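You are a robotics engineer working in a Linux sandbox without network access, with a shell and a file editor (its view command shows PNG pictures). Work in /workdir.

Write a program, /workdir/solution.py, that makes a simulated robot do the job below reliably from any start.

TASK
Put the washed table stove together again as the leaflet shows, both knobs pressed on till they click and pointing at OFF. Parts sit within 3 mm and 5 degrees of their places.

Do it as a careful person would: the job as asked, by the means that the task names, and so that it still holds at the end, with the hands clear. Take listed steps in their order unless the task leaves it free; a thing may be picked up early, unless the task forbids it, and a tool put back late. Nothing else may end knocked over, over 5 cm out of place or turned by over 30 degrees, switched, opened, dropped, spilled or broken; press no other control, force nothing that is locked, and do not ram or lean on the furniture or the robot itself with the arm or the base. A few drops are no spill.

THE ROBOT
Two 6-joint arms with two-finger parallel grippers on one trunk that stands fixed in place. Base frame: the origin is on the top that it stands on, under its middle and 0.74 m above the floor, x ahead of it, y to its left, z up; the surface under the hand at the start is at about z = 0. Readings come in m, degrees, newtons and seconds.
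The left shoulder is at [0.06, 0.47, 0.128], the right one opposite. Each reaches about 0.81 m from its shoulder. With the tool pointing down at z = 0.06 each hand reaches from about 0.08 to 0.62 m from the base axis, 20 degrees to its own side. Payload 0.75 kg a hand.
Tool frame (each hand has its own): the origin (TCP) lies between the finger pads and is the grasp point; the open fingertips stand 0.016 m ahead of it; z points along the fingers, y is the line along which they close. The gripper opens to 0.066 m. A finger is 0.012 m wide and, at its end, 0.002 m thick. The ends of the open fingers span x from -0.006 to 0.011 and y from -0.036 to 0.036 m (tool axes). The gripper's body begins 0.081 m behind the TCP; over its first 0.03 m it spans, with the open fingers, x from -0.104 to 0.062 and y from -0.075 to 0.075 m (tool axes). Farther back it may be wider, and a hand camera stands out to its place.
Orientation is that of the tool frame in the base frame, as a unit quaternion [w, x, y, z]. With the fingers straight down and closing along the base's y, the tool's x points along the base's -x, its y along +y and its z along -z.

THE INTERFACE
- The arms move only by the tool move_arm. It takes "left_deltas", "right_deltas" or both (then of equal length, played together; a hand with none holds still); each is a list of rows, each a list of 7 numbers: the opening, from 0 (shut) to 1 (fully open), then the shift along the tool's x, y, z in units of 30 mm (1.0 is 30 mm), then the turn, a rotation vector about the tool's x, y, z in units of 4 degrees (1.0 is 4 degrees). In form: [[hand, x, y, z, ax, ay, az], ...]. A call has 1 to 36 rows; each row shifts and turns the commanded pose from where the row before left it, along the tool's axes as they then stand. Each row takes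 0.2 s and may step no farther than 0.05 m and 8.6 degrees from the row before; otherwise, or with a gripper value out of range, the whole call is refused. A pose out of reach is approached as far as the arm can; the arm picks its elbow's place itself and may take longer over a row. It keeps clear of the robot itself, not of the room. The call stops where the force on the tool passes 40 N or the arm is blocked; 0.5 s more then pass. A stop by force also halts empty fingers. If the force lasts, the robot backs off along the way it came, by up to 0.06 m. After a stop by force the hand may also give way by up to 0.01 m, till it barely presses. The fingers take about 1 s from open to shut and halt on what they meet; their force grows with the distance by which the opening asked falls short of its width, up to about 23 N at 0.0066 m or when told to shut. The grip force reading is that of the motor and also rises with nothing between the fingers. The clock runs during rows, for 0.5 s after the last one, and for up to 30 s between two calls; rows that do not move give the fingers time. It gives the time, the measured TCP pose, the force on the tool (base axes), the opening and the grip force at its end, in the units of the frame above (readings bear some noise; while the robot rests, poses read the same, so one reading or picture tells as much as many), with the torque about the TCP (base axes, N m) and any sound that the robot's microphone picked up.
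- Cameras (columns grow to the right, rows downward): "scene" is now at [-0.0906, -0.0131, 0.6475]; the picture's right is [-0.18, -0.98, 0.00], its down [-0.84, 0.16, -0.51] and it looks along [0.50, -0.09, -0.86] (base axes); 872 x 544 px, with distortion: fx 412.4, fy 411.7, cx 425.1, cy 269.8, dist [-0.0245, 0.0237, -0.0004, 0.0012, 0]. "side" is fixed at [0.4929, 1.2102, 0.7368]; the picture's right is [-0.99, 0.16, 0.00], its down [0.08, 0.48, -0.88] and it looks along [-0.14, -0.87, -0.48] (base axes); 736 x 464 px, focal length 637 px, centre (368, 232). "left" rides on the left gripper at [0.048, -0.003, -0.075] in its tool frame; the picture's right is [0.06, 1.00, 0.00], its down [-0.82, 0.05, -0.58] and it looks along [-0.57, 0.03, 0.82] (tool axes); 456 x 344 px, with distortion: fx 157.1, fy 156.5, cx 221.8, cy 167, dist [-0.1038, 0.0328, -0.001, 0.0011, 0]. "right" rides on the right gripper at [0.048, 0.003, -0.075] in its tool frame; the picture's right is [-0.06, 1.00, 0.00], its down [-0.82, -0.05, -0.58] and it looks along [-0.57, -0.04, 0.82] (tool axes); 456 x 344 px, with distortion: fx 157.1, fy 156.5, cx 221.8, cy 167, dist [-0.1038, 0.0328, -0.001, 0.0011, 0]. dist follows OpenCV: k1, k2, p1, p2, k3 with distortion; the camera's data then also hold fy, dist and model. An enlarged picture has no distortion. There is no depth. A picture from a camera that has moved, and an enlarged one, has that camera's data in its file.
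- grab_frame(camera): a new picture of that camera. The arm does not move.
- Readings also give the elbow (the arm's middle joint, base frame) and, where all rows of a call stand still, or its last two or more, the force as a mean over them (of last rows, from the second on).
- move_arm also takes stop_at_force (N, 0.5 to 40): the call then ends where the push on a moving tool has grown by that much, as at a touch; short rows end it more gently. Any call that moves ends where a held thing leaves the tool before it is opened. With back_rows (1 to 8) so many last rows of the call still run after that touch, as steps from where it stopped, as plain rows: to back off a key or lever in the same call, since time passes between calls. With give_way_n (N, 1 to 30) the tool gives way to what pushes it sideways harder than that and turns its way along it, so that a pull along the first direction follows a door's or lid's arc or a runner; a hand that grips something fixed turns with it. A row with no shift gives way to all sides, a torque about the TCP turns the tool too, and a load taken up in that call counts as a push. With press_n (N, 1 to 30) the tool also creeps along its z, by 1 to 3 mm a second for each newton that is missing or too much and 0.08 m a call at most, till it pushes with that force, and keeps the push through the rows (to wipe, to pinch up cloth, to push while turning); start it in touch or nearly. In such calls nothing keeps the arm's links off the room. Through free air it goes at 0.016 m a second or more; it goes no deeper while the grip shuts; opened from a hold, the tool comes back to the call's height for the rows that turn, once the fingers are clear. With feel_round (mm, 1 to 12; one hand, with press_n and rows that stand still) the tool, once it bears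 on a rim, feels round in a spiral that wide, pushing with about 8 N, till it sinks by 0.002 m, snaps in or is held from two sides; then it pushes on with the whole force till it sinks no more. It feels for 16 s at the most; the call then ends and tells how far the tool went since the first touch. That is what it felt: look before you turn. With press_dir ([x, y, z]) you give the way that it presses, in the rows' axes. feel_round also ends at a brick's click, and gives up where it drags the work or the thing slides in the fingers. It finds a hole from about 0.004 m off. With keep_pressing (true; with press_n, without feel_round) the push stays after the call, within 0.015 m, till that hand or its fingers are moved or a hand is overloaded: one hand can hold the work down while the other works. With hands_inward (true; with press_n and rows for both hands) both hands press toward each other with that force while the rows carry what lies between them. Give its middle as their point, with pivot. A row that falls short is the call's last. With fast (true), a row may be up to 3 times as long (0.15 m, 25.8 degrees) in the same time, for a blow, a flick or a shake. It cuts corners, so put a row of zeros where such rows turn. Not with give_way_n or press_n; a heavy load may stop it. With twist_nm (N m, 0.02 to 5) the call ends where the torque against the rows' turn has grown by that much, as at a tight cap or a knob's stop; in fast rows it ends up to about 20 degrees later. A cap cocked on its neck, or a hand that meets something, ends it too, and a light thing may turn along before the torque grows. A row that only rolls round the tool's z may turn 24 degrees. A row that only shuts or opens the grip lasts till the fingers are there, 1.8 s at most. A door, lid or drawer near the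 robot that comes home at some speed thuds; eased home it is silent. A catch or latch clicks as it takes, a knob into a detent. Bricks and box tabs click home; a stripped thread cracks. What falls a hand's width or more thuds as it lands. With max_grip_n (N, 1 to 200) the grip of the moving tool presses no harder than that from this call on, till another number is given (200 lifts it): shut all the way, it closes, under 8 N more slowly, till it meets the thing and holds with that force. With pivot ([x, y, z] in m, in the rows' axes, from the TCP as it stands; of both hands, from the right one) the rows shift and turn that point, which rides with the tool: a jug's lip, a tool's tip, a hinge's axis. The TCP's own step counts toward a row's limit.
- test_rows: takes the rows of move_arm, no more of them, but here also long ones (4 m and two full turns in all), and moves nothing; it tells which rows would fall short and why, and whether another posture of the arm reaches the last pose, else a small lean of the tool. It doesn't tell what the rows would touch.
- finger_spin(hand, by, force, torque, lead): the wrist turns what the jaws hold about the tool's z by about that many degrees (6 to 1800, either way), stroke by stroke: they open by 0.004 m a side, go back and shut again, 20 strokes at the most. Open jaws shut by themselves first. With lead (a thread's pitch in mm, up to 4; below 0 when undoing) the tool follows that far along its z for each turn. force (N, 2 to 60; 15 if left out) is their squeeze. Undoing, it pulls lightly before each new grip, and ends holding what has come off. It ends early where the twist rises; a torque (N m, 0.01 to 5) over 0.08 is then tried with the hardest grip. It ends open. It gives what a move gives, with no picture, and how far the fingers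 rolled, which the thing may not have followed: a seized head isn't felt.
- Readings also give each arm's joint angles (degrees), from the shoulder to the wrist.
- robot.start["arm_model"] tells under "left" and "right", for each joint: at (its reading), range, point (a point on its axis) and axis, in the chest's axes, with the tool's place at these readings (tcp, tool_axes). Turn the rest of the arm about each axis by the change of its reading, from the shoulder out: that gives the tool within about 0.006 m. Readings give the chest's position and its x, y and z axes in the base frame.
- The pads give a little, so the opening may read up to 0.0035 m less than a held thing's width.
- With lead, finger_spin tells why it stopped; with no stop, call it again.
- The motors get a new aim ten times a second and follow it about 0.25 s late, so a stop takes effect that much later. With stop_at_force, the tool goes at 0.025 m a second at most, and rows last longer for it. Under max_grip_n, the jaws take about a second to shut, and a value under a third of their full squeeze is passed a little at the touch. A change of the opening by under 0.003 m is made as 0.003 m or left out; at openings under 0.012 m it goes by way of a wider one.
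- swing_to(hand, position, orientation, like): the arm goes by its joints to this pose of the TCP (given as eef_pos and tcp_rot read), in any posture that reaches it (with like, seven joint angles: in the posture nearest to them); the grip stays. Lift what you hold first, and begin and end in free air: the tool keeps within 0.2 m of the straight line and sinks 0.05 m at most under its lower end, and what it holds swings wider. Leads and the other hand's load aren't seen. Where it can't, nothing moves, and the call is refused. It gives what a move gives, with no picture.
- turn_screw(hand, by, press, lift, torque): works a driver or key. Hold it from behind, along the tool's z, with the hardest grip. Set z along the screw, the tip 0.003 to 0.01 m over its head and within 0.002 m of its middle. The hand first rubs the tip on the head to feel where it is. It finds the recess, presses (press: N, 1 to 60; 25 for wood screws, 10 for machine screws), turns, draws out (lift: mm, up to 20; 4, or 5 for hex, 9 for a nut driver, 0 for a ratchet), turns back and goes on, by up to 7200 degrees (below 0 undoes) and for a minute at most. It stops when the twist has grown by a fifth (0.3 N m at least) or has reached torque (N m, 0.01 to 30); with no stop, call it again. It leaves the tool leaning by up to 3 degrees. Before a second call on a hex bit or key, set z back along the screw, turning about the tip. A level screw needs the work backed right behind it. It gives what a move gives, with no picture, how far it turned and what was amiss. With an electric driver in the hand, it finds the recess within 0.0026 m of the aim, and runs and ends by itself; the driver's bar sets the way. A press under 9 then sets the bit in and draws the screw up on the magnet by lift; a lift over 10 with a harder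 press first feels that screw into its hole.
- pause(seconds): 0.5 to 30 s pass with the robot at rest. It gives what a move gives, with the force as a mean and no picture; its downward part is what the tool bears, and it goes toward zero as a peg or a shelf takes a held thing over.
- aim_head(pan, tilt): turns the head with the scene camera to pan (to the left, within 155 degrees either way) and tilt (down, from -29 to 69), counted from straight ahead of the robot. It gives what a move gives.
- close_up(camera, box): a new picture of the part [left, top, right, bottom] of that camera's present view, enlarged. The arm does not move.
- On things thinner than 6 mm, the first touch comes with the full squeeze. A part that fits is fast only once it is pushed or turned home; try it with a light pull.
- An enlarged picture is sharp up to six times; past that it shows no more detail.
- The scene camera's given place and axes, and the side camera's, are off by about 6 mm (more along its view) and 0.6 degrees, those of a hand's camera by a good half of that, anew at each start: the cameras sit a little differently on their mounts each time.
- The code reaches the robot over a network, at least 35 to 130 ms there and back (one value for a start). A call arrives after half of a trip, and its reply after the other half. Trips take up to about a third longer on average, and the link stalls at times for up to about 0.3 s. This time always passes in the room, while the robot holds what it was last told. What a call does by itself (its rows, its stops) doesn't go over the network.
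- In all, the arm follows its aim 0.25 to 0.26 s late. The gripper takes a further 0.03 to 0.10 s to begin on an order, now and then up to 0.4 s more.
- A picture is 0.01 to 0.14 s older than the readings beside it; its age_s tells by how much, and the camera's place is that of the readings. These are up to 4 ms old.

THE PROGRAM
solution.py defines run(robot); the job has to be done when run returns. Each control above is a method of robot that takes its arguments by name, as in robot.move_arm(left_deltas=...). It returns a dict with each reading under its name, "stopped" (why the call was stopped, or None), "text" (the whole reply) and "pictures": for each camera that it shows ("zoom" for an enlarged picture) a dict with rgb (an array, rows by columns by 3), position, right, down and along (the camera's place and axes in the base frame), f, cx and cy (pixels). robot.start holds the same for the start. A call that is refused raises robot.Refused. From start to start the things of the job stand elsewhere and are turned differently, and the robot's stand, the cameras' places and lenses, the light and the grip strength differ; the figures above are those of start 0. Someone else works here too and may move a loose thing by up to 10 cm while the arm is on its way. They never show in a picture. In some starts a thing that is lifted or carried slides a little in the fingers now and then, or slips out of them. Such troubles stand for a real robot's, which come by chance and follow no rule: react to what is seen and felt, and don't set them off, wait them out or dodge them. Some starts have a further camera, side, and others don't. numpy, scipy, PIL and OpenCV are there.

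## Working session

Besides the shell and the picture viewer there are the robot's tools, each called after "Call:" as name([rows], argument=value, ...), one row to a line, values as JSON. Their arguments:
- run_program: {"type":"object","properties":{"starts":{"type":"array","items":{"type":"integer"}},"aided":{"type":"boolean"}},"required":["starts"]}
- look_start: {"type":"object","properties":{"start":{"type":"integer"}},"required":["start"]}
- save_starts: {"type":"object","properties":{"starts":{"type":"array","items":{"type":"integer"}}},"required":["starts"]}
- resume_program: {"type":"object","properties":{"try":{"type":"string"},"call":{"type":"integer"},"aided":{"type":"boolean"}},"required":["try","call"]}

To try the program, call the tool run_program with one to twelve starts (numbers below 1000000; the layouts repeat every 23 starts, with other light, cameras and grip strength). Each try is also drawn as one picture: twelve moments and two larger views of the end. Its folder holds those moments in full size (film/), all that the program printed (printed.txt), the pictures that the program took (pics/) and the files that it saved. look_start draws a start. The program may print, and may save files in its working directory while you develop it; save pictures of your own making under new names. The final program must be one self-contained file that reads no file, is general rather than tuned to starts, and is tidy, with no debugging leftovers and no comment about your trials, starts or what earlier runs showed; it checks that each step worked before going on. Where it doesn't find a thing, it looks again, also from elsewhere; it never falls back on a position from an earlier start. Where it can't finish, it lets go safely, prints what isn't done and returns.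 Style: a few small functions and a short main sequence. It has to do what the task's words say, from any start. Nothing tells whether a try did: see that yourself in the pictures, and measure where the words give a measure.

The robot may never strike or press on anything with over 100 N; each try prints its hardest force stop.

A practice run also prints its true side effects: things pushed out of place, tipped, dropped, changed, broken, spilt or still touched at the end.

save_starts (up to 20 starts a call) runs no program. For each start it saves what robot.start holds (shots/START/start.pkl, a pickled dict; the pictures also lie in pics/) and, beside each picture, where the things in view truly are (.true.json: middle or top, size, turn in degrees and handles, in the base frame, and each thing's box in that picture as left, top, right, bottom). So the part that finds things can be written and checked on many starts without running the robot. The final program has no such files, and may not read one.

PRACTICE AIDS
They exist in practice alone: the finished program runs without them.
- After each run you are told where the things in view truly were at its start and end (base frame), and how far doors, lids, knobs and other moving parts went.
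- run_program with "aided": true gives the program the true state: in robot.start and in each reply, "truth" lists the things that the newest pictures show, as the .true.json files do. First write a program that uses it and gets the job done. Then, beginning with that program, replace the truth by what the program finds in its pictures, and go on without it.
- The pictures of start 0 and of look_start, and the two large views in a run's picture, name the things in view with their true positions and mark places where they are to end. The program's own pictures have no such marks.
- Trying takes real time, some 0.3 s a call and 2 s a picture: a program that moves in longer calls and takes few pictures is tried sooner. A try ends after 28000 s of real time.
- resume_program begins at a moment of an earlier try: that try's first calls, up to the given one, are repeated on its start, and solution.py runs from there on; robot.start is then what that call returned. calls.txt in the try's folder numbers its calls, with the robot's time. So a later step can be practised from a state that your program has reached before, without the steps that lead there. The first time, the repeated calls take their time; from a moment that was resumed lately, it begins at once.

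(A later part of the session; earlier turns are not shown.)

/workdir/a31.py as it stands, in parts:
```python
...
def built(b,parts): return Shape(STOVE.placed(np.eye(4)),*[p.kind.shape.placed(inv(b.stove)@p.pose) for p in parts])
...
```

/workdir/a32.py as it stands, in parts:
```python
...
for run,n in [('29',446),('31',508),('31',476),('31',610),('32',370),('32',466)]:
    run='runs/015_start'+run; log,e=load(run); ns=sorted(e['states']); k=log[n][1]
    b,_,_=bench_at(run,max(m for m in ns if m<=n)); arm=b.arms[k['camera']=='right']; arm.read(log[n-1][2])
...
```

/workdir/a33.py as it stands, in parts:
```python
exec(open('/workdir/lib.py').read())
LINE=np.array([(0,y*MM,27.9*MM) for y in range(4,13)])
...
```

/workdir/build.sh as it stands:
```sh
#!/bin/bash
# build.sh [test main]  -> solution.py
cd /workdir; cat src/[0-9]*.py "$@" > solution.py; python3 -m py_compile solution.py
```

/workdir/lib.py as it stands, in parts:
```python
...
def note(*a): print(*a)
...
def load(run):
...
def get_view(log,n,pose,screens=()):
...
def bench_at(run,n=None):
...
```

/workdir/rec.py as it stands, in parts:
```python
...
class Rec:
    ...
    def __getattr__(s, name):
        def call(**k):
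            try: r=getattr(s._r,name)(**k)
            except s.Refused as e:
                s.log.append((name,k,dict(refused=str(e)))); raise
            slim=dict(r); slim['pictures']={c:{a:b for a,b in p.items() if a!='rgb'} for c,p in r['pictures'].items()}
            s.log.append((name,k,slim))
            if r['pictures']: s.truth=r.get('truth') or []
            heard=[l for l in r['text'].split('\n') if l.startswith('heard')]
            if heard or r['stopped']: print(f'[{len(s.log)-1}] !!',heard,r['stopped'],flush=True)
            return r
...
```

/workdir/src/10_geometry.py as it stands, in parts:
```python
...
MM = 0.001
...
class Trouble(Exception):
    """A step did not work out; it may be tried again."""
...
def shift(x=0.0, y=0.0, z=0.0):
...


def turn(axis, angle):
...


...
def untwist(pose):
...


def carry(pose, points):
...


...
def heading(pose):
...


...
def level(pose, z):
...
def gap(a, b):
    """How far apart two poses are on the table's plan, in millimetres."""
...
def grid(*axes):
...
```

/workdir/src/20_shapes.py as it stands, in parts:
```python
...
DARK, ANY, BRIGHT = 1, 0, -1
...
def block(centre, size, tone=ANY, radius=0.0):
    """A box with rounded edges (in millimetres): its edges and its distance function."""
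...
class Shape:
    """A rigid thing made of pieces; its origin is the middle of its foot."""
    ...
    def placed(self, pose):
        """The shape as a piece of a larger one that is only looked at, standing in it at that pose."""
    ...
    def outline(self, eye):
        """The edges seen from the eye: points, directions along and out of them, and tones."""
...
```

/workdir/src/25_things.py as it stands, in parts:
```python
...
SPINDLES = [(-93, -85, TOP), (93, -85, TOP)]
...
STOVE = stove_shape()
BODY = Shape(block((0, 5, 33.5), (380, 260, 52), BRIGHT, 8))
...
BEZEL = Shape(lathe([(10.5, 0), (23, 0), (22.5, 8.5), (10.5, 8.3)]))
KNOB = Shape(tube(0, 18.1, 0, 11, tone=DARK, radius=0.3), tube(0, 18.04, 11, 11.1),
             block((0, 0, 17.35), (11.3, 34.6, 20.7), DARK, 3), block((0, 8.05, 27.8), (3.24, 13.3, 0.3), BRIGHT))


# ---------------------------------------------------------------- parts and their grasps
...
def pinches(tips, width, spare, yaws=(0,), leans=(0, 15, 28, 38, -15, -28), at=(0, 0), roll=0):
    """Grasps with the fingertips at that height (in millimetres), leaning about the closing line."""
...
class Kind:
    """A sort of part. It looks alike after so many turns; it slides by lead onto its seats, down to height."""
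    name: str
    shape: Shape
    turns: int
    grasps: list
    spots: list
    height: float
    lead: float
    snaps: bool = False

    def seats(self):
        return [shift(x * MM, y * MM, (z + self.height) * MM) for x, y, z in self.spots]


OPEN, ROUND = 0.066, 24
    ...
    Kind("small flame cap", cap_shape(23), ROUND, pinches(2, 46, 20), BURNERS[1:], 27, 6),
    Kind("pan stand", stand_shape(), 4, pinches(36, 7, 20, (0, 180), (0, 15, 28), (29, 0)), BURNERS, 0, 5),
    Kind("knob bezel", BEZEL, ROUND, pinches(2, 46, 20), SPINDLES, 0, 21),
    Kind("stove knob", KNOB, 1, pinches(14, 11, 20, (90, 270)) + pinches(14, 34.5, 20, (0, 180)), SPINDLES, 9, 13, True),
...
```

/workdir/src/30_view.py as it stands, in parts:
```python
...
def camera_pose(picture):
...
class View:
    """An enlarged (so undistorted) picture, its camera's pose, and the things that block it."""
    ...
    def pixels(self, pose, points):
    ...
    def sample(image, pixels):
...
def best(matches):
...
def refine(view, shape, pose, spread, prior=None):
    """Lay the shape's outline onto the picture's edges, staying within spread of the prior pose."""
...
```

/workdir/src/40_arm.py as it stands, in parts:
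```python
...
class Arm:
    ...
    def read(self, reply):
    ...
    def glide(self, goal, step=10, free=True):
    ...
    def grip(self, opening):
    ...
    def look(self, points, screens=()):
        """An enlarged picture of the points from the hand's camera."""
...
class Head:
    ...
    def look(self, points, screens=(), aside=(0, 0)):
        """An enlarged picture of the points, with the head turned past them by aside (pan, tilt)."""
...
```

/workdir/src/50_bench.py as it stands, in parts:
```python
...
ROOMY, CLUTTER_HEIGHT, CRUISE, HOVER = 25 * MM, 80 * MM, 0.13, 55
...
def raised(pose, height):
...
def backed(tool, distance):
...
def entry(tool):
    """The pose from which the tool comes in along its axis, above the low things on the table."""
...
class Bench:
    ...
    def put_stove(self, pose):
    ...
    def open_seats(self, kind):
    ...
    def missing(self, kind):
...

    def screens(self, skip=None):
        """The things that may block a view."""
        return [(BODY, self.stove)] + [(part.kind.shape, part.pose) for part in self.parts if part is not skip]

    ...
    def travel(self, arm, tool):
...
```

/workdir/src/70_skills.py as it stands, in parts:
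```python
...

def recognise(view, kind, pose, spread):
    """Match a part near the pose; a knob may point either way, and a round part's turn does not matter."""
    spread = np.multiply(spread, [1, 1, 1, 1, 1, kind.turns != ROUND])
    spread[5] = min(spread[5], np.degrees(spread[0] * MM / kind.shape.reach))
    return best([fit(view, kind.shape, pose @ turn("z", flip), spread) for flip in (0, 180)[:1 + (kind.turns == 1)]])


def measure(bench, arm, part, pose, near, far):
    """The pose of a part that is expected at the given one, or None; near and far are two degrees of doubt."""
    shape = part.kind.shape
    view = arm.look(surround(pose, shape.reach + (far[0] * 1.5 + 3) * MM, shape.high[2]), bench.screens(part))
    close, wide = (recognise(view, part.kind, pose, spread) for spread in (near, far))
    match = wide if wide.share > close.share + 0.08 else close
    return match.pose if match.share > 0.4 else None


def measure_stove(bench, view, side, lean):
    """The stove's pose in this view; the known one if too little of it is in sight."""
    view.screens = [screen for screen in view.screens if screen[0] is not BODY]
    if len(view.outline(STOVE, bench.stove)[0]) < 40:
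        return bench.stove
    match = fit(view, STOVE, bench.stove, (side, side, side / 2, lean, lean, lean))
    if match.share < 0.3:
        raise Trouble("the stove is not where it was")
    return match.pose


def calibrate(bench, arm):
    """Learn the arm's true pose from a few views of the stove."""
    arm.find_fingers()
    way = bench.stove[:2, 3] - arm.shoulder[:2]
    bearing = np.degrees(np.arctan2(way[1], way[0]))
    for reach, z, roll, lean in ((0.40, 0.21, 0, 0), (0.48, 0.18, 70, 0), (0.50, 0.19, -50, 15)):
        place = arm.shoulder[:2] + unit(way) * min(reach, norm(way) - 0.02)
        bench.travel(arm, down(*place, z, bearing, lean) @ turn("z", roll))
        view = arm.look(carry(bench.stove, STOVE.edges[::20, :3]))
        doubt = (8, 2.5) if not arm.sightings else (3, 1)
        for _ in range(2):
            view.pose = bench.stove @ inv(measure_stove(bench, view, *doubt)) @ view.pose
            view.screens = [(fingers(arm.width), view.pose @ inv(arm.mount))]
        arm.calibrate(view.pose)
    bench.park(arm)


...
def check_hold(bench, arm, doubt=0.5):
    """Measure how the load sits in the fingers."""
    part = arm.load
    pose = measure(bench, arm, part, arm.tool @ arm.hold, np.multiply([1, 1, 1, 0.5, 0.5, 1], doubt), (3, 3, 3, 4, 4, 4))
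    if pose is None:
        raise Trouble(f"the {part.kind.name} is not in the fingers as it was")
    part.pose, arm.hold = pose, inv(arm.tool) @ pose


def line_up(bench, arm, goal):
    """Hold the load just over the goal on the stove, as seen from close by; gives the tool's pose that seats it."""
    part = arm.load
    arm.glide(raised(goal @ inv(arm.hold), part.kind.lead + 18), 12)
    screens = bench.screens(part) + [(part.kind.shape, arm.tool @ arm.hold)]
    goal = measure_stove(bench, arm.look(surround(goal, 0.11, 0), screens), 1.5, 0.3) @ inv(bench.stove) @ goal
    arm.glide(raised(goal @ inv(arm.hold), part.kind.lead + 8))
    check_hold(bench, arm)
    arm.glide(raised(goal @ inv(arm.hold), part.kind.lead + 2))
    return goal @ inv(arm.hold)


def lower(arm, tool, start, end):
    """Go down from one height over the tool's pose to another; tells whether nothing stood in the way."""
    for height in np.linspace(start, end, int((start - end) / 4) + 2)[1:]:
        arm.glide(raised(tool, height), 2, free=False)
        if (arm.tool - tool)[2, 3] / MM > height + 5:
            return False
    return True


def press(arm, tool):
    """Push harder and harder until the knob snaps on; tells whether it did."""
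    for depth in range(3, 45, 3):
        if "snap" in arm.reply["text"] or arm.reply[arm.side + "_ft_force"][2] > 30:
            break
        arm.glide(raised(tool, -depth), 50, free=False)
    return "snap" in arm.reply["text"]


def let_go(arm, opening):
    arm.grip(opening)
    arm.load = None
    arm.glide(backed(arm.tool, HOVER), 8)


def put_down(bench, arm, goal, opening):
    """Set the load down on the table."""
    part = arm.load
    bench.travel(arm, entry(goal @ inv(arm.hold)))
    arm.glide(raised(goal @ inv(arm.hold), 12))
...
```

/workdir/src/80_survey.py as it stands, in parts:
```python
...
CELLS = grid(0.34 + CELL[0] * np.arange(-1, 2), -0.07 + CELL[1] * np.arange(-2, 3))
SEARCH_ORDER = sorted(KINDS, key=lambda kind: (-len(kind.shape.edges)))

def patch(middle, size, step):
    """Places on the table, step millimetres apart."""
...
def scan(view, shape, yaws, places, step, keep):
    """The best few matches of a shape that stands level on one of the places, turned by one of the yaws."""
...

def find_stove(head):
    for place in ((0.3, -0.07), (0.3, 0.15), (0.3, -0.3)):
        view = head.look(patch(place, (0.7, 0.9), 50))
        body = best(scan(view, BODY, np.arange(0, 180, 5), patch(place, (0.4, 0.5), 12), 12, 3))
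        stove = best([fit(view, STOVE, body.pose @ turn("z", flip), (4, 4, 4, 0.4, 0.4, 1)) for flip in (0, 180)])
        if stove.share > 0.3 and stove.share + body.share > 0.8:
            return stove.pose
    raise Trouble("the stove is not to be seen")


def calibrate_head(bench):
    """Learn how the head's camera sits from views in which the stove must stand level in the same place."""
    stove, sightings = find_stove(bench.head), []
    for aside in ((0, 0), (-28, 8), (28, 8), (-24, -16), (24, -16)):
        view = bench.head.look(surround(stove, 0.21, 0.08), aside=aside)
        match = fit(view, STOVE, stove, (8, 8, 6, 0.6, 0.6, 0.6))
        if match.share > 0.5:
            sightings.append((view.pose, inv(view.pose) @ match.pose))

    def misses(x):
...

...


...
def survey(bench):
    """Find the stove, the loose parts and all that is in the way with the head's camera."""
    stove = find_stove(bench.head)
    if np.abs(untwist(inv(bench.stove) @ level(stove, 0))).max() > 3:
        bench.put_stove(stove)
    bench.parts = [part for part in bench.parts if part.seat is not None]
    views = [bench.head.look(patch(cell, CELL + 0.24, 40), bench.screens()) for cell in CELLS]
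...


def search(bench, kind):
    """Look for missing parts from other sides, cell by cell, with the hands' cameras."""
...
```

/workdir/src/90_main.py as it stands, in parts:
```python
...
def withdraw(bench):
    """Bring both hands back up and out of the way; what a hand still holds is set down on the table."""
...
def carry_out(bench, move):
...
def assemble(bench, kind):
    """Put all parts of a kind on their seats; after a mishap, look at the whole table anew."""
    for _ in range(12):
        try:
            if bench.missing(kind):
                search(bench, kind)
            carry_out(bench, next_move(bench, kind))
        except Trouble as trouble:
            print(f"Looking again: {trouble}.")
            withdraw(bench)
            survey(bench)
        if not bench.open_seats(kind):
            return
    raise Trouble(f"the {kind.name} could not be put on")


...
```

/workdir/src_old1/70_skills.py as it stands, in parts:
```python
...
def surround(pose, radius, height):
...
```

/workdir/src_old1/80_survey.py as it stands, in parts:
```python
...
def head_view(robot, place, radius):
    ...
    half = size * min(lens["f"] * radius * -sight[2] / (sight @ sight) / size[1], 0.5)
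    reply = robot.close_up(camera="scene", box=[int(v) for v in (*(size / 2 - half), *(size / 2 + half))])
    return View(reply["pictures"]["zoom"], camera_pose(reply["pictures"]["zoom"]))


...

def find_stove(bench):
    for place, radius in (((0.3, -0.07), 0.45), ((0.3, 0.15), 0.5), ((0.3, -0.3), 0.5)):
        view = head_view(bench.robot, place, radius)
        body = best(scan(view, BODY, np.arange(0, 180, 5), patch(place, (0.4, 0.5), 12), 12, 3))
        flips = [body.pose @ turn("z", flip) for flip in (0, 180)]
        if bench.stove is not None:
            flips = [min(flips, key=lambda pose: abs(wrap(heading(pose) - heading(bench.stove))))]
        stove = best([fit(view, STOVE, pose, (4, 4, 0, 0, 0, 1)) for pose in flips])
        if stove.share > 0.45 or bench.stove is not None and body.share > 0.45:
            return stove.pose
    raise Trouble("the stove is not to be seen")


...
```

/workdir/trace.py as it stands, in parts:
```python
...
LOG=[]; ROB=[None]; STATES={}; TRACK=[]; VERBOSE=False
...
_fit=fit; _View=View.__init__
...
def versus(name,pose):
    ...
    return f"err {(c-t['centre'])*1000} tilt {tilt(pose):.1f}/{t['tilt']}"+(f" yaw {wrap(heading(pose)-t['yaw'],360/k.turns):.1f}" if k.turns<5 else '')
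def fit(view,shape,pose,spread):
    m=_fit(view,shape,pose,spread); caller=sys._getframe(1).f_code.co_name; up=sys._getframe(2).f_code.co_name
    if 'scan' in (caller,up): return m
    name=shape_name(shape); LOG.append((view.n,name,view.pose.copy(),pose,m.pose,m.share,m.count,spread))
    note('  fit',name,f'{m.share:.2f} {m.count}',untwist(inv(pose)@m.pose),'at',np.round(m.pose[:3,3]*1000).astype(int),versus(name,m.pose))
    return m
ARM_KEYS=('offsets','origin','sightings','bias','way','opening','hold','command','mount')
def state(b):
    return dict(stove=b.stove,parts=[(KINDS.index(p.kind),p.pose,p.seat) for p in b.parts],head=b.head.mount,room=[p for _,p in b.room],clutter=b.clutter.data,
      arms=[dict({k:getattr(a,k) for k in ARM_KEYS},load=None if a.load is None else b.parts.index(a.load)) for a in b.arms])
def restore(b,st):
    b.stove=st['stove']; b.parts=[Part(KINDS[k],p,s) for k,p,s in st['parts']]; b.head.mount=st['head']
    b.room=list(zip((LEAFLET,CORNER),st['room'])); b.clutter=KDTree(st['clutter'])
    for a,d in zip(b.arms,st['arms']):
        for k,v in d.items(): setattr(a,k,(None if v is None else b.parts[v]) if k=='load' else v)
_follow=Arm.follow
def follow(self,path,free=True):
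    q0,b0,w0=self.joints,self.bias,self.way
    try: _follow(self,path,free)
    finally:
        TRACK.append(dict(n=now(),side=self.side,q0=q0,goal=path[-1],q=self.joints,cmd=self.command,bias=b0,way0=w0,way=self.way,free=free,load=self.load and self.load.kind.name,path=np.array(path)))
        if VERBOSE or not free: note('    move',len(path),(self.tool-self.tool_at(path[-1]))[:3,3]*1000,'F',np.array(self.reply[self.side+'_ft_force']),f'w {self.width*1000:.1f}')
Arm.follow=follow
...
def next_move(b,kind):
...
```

```bash
cd /workdir && python3 - <<'E'
def sub(p,a,b):
    s=open(p).read(); assert s.count(a)==1,(p,a,s.count(a)); open(p,'w').write(s.replace(a,b))
sub('src/25_things.py','''             block((0, 0, 17.35), (11.3, 34.6, 20.7), DARK, 3), block((0, 8.05, 27.8), (3.24, 13.3, 0.3), BRIGHT))
''','''             block((0, 0, 17.35), (11.3, 34.6, 20.7), DARK, 3), block((0, 8.05, 27.8), (3.24, 13.3, 0.3), BRIGHT))
POINTER = grid([0], np.arange(4, 13), [27.9]) * MM
''')
sub('src/25_things.py','''    snaps: bool = False
''','''    landmark: bool = False
''')
sub('src/25_things.py','''BURNERS, 0, 5),
    Kind("knob bezel", BEZEL, ROUND, pinches(2, 46, 20), SPINDLES, 0, 21),''','''BURNERS, 0, 5, True),
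    Kind("knob bezel", BEZEL, ROUND, pinches(2, 46, 20), SPINDLES, 0, 21, True),''')
sub('src/25_things.py','''    """A sort of part. It looks alike after so many turns; it slides by lead onto its seats, down to height."""
''','''    """A sort of part. It looks alike after so many turns; it slides by lead onto its seats, down to height.

    A landmark, once seated, helps to tell where the stove is.
    """
''')
sub('src/50_bench.py','''    def screens(self, skip=None):''','''    def built(self):
        """The shape of the stove with the parts that sit on it."""
        pieces = [STOVE.placed(np.eye(4))]
        for part in self.parts:
            if part.seat is not None:
                edges, solid = part.kind.shape.placed(part.kind.seats()[part.seat])
                pieces.append((edges if part.kind.landmark else edges[:0], solid))
        return Shape(*pieces)

    def screens(self, skip=None):''')
s=open('src/70_skills.py').read()
a=s.index('def recognise'); b=s.index('def calibrate')
s=s[:a]+'''def recognise(view, kind, pose, spread):
    """Match a part near the pose. A knob whose turn is in doubt is tried all round; its white line tells its way."""
    yaws = range(0, 180, 20) if kind.shape is KNOB and spread[5] > 5 else [0]
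    spread = [*spread[:5], min(spread[5], np.degrees(spread[0] * MM / kind.shape.reach)) * (kind.turns != ROUND)]
    match = best([fit(view, kind.shape, pose @ turn("z", yaw), spread) for yaw in yaws])
    if kind.shape is KNOB:
        ends = [match.pose, match.pose @ turn("z", 180)]
        ahead, behind = view.sample(view.colour, view.pixels(np.array(ends), POINTER)).mean((1, 2))
        if behind > 1.15 * ahead:
            return refine(view, KNOB, ends[1], spread)
    return match


def measure(bench, arm, part, pose, *doubts):
    """The pose of a part that is expected at the given one, or None; it is sought with ever wider doubts."""
    shape = part.kind.shape
    view = arm.look(surround(pose, shape.reach + (doubts[-1][0] * 1.5 + 3) * MM, shape.high[2]), bench.screens(part))
    matches = [recognise(view, part.kind, pose, spread) for spread in doubts]
    match = matches[np.argmax([match.share - 0.05 * k for k, match in enumerate(matches)])]
    return match.pose if match.share > 0.4 else None


def measure_stove(bench, view, side, lean):
    """The stove's pose in this view; the known one if too little of it is in sight."""
    shape = bench.built()
    if len(view.outline(shape, bench.stove)[0]) < 80:
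        return bench.stove
    match = fit(view, shape, bench.stove, (side, side, side / 2, lean, lean, lean))
    if match.share < 0.4:
        raise Trouble("the stove is not where it was")
    return match.pose


'''+s[b:]
a=s.index('def line_up')
s=s[:a]+'''def line_up(bench, arm, goal):
    """Hold the load just over the goal on the stove; gives that goal as it is seen from close by."""
    part = arm.load
    arm.glide(raised(goal @ inv(arm.hold), part.kind.lead + 18), 12)
    view = arm.look(surround(goal, 0.11, 0), [(part.kind.shape, arm.tool @ arm.hold)])
    goal = measure_stove(bench, view, 1.5, 0.3) @ inv(bench.stove) @ goal
    arm.glide(raised(goal @ inv(arm.hold), part.kind.lead + 8))
    check_hold(bench, arm)
    return goal


def lower(arm, tool, start, end):
    """Go down from one height over the tool's pose to another; tells whether nothing stood in the way."""
    for height in np.linspace(start, end, int((start - end) / 4) + 2)[1:]:
        arm.glide(raised(tool, height), 2, free=False)
        if (arm.tool - tool)[2, 3] / MM > height + 5:
            return False
    return True


def press(arm, tool):
    """Push harder and harder until the knob snaps on; tells whether it did."""
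    for depth in range(3, 45, 3):
        if "snap" in arm.reply["text"] or arm.reply[arm.side + "_ft_force"][2] > 30:
            break
        arm.glide(raised(tool, -depth), 50, free=False)
    return "snap" in arm.reply["text"]


def feel_in(arm, goal):
    """Lower the load to the goal; where it stands on an edge, try just beside. Tells whether it went home."""
    kind = arm.load.kind
    for aside, angle in ((0, 0), *((1.3, angle) for angle in range(0, 720, 144))):
        tool = shift(*turn("z", angle)[:2, 0] * aside * MM) @ goal @ inv(arm.hold)
        arm.glide(raised(tool, kind.lead + 2))
        if lower(arm, tool, kind.lead + 2, 0.5 if kind.shape is KNOB else -2.5):
            home = kind.shape is not KNOB or press(arm, tool)
            arm.glide(tool, 50, free=False)
            return home
    return False


def let_go(arm, opening):
    arm.grip(opening)
    arm.load = None
    arm.glide(backed(arm.tool, HOVER), 8)


def put_down(bench, arm, goal, opening):
    """Set the load down on the table."""
    part = arm.load
    bench.travel(arm, entry(goal @ inv(arm.hold)))
    arm.glide(raised(goal @ inv(arm.hold), 12))
    lower(arm, goal @ inv(arm.hold), 12, -1)
    part.pose = goal
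    let_go(arm, opening)


def seat(bench, move):
    """Put the load on its seat and see whether it sits there."""
    arm, part = move.arm, move.part
    bench.travel(arm, entry(move.goal @ inv(arm.hold)))
    for _ in range(3):
        check_hold(bench, arm)
        goal = line_up(bench, arm, move.goal)
        if feel_in(arm, goal):
            break
        arm.glide(raised(goal @ inv(arm.hold), part.kind.lead + 18), 5)
    else:
        raise Trouble(f"the {part.kind.name} does not go onto its seat")
    let_go(arm, move.grasp.opening)
    pose = measure(bench, arm, part, goal, (0.7, 0.7, 0.5, 0.5, 0.5, 2), (2, 2, 1, 0.5, 0.5, 2), (4, 4, 3, 4, 4, 6))
    part.pose = move.goal
    if pose is None:
        raise Trouble(f"the {part.kind.name} has left its seat")
    if np.all(np.abs(untwist(inv(goal) @ pose)) < (2.2, 2.2, 2.5, 4, 4, 4)):
        part.seat = move.seat
    else:
        part.pose = pose

'''
s=s.replace('''        view = arm.look(carry(bench.stove, STOVE.edges[::20, :3]))''','''        view = arm.look(carry(bench.stove, STOVE.edges[::20, :3]))''')
s=s.replace('''    pose = measure(bench, arm, part, arm.tool @ arm.hold, np.multiply([1, 1, 1, 0.5, 0.5, 1], doubt), (3, 3, 3, 4, 4, 4))
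''','''    pose = measure(bench, arm, part, arm.tool @ arm.hold,
                   np.multiply([1, 1, 1, 0.5, 0.5, 1], doubt), (3, 3, 3, 0.5, 0.5, 1), (3, 3, 3, 4, 4, 4))
''')
open('src/70_skills.py','w').write(s)
sub('src/80_survey.py','''def find_stove(head):
    for place in ((0.3, -0.07), (0.3, 0.15), (0.3, -0.3)):
        view = head.look(patch(place, (0.7, 0.9), 50))
        body = best(scan(view, BODY, np.arange(0, 180, 5), patch(place, (0.4, 0.5), 12), 12, 3))
        stove = best([fit(view, STOVE, body.pose @ turn("z", flip), (4, 4, 4, 0.4, 0.4, 1)) for flip in (0, 180)])
        if stove.share > 0.3 and stove.share + body.share > 0.8:
            return stove.pose
''','''def find_stove(bench):
    """Find the stove by its bright body, then take a closer look at what is on top of it."""
    shape = bench.built()
    for place in ((0.3, -0.07), (0.3, 0.15), (0.3, -0.3)):
        view = bench.head.look(patch(place, (0.7, 0.9), 50))
        body = best(scan(view, BODY, np.arange(0, 180, 5), patch(place, (0.4, 0.5), 12), 12, 3))
        view = bench.head.look(surround(body.pose, 0.21, 0.08))
        stove = best([fit(view, shape, body.pose @ turn("z", flip), (spread, spread, 4, 0.4, 0.4, 1))
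                      for flip in (0, 180) for spread in (3, 8)])
        if stove.share > 0.45:
            return stove.pose
''')
sub('src/80_survey.py','stove, sightings = find_stove(bench.head), []','stove, sightings = find_stove(bench), []')
sub('src/80_survey.py','''    stove = find_stove(bench.head)
    if np.abs(untwist(inv(bench.stove) @ level(stove, 0))).max() > 3:
        bench.put_stove(stove)
''','''    stove = level(find_stove(bench), 0)
    if gap(stove, bench.stove) > 3 or abs(heading(inv(bench.stove) @ stove)) > 0.7:
        bench.put_stove(stove)
''')
sub('src/80_survey.py','key=lambda kind: (-len(kind.shape.edges)))','key=lambda kind: -len(kind.shape.edges))')
sub('src/90_main.py','''    for _ in range(12):
        try:
            if bench.missing(kind):
                search(bench, kind)
            carry_out(bench, next_move(bench, kind))
        except Trouble as trouble:
            print(f"Looking again: {trouble}.")
            withdraw(bench)
            survey(bench)
        if not bench.open_seats(kind):
            return
''','''    mishap = False
    for _ in range(12):
        try:
            if mishap:
                withdraw(bench)
                survey(bench)
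            mishap = False
            if bench.missing(kind):
                search(bench, kind)
            if bench.open_seats(kind):
                carry_out(bench, next_move(bench, kind))
        except Trouble as trouble:
            print(f"Looking again: {trouble}.")
            mishap = True
        if not mishap and not bench.open_seats(kind):
            return
''')
s=open('trace.py').read()
a=s.index('def fit(view'); b=s.index('ARM_KEYS')
s=s[:a]+'''def fit(view,shape,pose,spread):
    m=_fit(view,shape,pose,spread); caller=sys._getframe(1).f_code.co_name; up=sys._getframe(2).f_code.co_name
    if {'scan','recognise'}&{caller,up}: return m
    name='fingers' if caller=='find_fingers' else 'stove'; LOG.append((view.n,name,view.pose.copy(),pose,m.pose,m.share,m.count,spread))
    note('  fit',name,f'{m.share:.2f} {m.count}',untwist(inv(pose)@m.pose),'at',np.round(m.pose[:3,3]*1000).astype(int),f'{heading(m.pose):.1f}')
    return m
_recognise=recognise; _measure=measure; SHARES=[]
def recognise(view,kind,pose,spread):
    m=_recognise(view,kind,pose,spread); LOG.append((view.n,kind.name,view.pose.copy(),pose,m.pose,m.share,m.count,spread)); SHARES.append(m)
    if sys._getframe(1).f_code.co_name=='find_parts': note('  see',kind.name,f'{m.share:.2f} {m.count}','at',np.round(m.pose[:3,3]*1000).astype(int),versus(kind.name,m.pose))
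    return m
def measure(bench,arm,part,pose,*doubts):
    SHARES.clear(); p=_measure(bench,arm,part,pose,*doubts); q=pose if p is None else p; who=sys._getframe(1).f_code.co_name
    d=untwist(inv(arm.tool)@q@inv(pose)@arm.tool) if who=='check_hold' else untwist(inv(pose)@q)
    note(' ',{'seat':'rest','check_hold':'hold'}.get(who,who),part.kind.name,'/'.join(f'{m.share:.2f}'+'*'*(m.pose is p) for m in SHARES),d,'at',np.round(q[:3,3]*1000).astype(int),versus(part.kind.name,q),'FAILED' if p is None else '')
    return p
_lower=lower
def lower(arm,tool,start,end):
    ok=_lower(arm,tool,start,end)
    if not ok: note('  blocked',arm.load.kind.name,(arm.tool-tool)[:3,3]*1000)
    return ok
'''+s[b:]
open('trace.py','w').write(s)
E
cat > rep.sh <<'E'
#!/bin/bash
# rep.sh NNN : short report of a run
for d in /workdir/runs/$1_start*; do echo "## $(basename $d)"; grep -v '^$' $d/printed.txt | python3 -c "
import sys,re
for l in sys.stdin:
    l=l.rstrip()
    m=re.search(r' (hold|rest) .*?\[([^\]]*)\]',l[6:])
    big=False
    if m:
        v=[abs(float(x)) for x in m.group(2).split()]
        big=max(v[:3])>(2 if m.group(1)=='rest' else 2.5) or max(v[3:])>3
    if big or re.search('Looking|Stopped|FAILED|blocked|Error|END|Traceback|seat None|SURVEY missing \[.[a-z]|together',l) or ('!!' in l and 'snap' not in l): print(l[:190])
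"; done
E
chmod +x rep.sh; grep -n "snaps" src/*; ./build.sh rec.py trace.py && cat > a34.py <<'E'
exec(open('/workdir/lib.py').read())
import time
for run,ns in [('29',[528]),('30',[370,372,374]),('31',[647,649,748])]:
    run='runs/015_start'+run; log,e=load(run); S=sorted(e['states'])
    for n in ns:
        b,_,_=bench_at(run,max(m for m in S if m<=n)); F=[f for f in e['fits'] if f[0]==n]; v=get_view(log,n,F[0][2]); t=time.time()
        body=best(scan(v,BODY,np.arange(0,180,5),patch((0.3,-0.07),(0.4,0.5),12),12,3)); shape=b.built()
        print(n,'body',f'{body.share:.2f}',untwist(inv(b.stove)@body.pose))
        for flip in (0,180):
            for sp in (3,8):
                m=fit(v,shape,body.pose@turn('z',flip),(sp,sp,4,.4,.4,1)); print('   ',flip,sp,f'{m.share:.2f}',untwist(inv(b.stove)@m.pose),f'{time.time()-t:.1f}')
E
python3 a34.py
```

```text
src/70_skills.py:118:    """Push harder and harder until the knob snaps on; tells whether it did."""
528 body 0.95 [  -0.5    9.9    0.0   -0.0    0.0 -180.0]
    0 3 0.24 [ -0.3  12.3   1.2  -0.4  -0.2 179.7] 1.1
    0 8 0.24 [ -0.4  12.5   1.0  -0.3  -0.3 179.7] 1.6
    180 3 0.71 [-1.8  0.2 -1.4  0.1  0.1  0.0] 2.1
    180 8 0.71 [-1.8  0.1 -1.3  0.1  0.1  0.0] 2.7
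370 body 0.67 [   0.1   28.2    0.0    0.0    0.0 -179.9]
    0 3 0.26 [  -0.2   39.5    1.0    0.1   -0.3 -179.8] 1.0
    0 8 0.26 [  -0.2   40.1    0.6    0.2    0.0 -179.8] 1.4
    180 3 0.31 [ 0.3 19.6  0.4 -0.7 -0.4  0.0] 1.8
    180 8 0.77 [ 0.0  0.7  0.3  0.0 -0.2 -0.0] 2.3
372 body 0.66 [   0.0   28.4    0.0    0.0    0.0 -179.9]
    0 3 0.28 [  -0.2   40.2    0.6    0.3   -0.2 -179.9] 1.0
    0 8 0.28 [   0.0   40.7    0.1    0.5   -0.2 -180.0] 1.4
    180 3 0.30 [ 1.6 27.1  1.4 -0.5 -1.6  2.4] 1.8
    180 8 0.77 [-0.2  0.6  0.7 -0.0 -0.1  0.0] 2.3
374 body 0.68 [   0.1   28.7   -0.0    0.0    0.0 -179.9]
    0 3 0.29 [  -0.1   39.6    1.1    0.2   -0.3 -179.8] 0.9
    0 8 0.29 [  -0.0   40.1    0.6    0.2   -0.1 -179.8] 1.3
    180 3 0.27 [-1.0 38.9  3.4 -0.6  0.6 -0.6] 1.8
    180 8 0.79 [ 0.1  0.7  0.5  0.0 -0.2 -0.0] 2.2
647 body 0.96 [-0.2 -0.7  0.0 -0.0 -0.0 -0.0]
    0 3 0.76 [ 0.4 -3.3 -2.3 -0.4 -0.3 -0.0] 1.1
    0 8 0.75 [ 0.4 -3.4 -2.3 -0.4 -0.2 -0.0] 1.7
    180 3 0.25 [  0.8   1.4  -1.8  -0.9   0.4 179.0] 2.2
    180 8 0.27 [   0.4   35.7   -2.5    0.5   -0.3 -180.0] 2.8
649 body 0.96 [-0.2 -0.6  0.0 -0.0 -0.0 -0.0]
    0 3 0.76 [ 0.2 -3.1 -2.0 -0.3 -0.3 -0.0] 1.2
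    0 8 0.76 [ 0.2 -3.1 -2.1 -0.4 -0.3 -0.0] 1.7
    180 3 0.26 [  0.3  -2.4  -2.3  -1.2   0.3 176.9] 2.3
    180 8 0.27 [  0.4  -2.8  -2.7  -1.3   0.3 177.0] 2.9
748 body 0.96 [ 2.9  9.6  0.0 -0.0 -0.0  0.6]
    0 3 0.75 [ 3.5  7.1 -2.1 -0.4 -0.3  0.6] 1.2
    0 8 0.75 [ 3.5  7.0 -2.2 -0.4 -0.3  0.6] 1.7
    180 3 0.25 [   3.9    8.5   -2.1    1.3   -0.8 -178.5] 2.2
    180 8 0.28 [   3.0   46.2   -2.4    0.5   -0.2 -179.4] 2.8
```

```bash
cd /workdir && python3 - <<'E'
def sub(p,a,b):
    s=open(p).read(); assert s.count(a)==1,(p,a,s.count(a)); open(p,'w').write(s.replace(a,b))
sub('src/80_survey.py','''    """Find the stove by its bright body, then take a closer look at what is on top of it."""
    shape = bench.built()
    for place in ((0.3, -0.07), (0.3, 0.15), (0.3, -0.3)):
        view = bench.head.look(patch(place, (0.7, 0.9), 50))
        body = best(scan(view, BODY, np.arange(0, 180, 5), patch(place, (0.4, 0.5), 12), 12, 3))
        view = bench.head.look(surround(body.pose, 0.21, 0.08))
        stove = best([fit(view, shape, body.pose @ turn("z", flip), (spread, spread, 4, 0.4, 0.4, 1))
                      for flip in (0, 180) for spread in (3, 8)])
        if stove.share > 0.45:
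''','''    """Find the stove by its bright body and by what is on top of it."""
    shape = bench.built()
    for place in ((0.3, -0.07), (0.3, 0.15), (0.3, -0.3)):
        view = bench.head.look(patch(place, (0.7, 0.9), 50))
        bodies = scan(view, BODY, np.arange(0, 180, 5), patch(place, (0.4, 0.5), 12), 12, 3)
        stove = best([fit(view, shape, body.pose @ turn("z", flip), (side, side, 4, 0.4, 0.4, 1))
                      for body in bodies for flip in (0, 180) for side in (4, 9)])
        if stove.share > 0.42:
''')
sub('src/80_survey.py','''    stove = level(find_stove(bench), 0)
    if gap(stove, bench.stove) > 3 or abs(heading(inv(bench.stove) @ stove)) > 0.7:
''','''    stove = level(find_stove(bench), 0)
    stove = fit(bench.head.look(surround(stove, 0.21, 0.08)), bench.built(), stove, (4, 4, 0.3, 0.1, 0.1, 0.5)).pose
    if gap(stove, bench.stove) > 2.5 or abs(heading(inv(bench.stove) @ stove)) > 0.7:
''')
sub('trace.py',"if {'scan','recognise'}&{caller,up}: return m","if {'scan','recognise','find_stove'}&{caller,up}: return m")
E
./build.sh rec.py trace.py && cat > a35.py <<'E'
exec(open('/workdir/lib.py').read())
import time
for run in [os.path.dirname(p) for p in sorted(glob.glob('runs/01[45]_start*/log.pkl'))]:
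    log,e=load(run); n=[i for i,l in enumerate(log) if l[0]=='close_up'][0]; p=log[n][2]['pictures']['zoom']; v=View(p,camera_pose(p)); t=time.time()
    bodies=scan(v,BODY,np.arange(0,180,5),patch((0.3,-0.07),(0.4,0.5),12),12,3)
    print(run,[f'{b.share:.2f}' for b in bodies],[f'{fit(v,STOVE,b.pose@turn("z",f),(s,s,4,.4,.4,1)).share:.2f}' for b in bodies for f in (0,180) for s in (4,9)],f'{time.time()-t:.1f}')
E
python3 a35.py
```

```text
runs/014_start23 ['0.98', '0.45', '0.46'] ['0.03', '0.20', '0.88', '0.88', '0.10', '0.07', '0.06', '0.17', '0.18', '0.17', '0.11', '0.20'] 1.9
runs/014_start24 ['0.50', '0.28', '0.43'] ['0.03', '0.34', '0.90', '0.90', '0.13', '0.18', '0.09', '0.90', '0.14', '0.19', '0.17', '0.20'] 1.8
runs/014_start25 ['0.50', '0.30', '0.50'] ['0.03', '0.23', '0.89', '0.89', '0.06', '0.22', '0.07', '0.89', '0.03', '0.22', '0.89', '0.89'] 1.8
runs/014_start26 ['0.97', '0.54', '0.45'] ['0.03', '0.21', '0.89', '0.89', '0.11', '0.19', '0.09', '0.89', '0.11', '0.09', '0.13', '0.23'] 1.8
runs/014_start27 ['0.55', '0.42', '0.41'] ['0.02', '0.02', '0.89', '0.90', '0.22', '0.21', '0.13', '0.18', '0.18', '0.24', '0.19', '0.17'] 1.8
runs/014_start28 ['0.50', '0.44', '0.53'] ['0.02', '0.17', '0.86', '0.86', '0.35', '0.35', '0.06', '0.15', '0.02', '0.18', '0.86', '0.86'] 1.8
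runs/015_start29 ['0.91', '0.51', '0.44'] ['0.03', '0.16', '0.89', '0.89', '0.15', '0.19', '0.08', '0.08', '0.08', '0.08', '0.13', '0.18'] 1.9
runs/015_start30 ['0.98', '0.56', '0.52'] ['0.03', '0.20', '0.85', '0.85', '0.17', '0.20', '0.09', '0.85', '0.21', '0.20', '0.14', '0.22'] 1.9
runs/015_start31 ['0.95', '0.47', '0.96'] ['0.88', '0.88', '0.20', '0.24', '0.36', '0.36', '0.12', '0.22', '0.88', '0.88', '0.22', '0.25'] 1.9
runs/015_start32 ['0.53', '0.39', '0.47'] ['0.03', '0.23', '0.90', '0.90', '0.21', '0.20', '0.11', '0.31', '0.07', '0.24', '0.19', '0.90'] 1.8
```

```bash
cd /workdir && sed -i 's/if stove.share > 0.42:/if stove.share > 0.5:/' src/80_survey.py && ./build.sh rec.py trace.py && df -h /workdir | tail -1
```

```text
/dev/vda        252G  4.0G   78G   5% /
```

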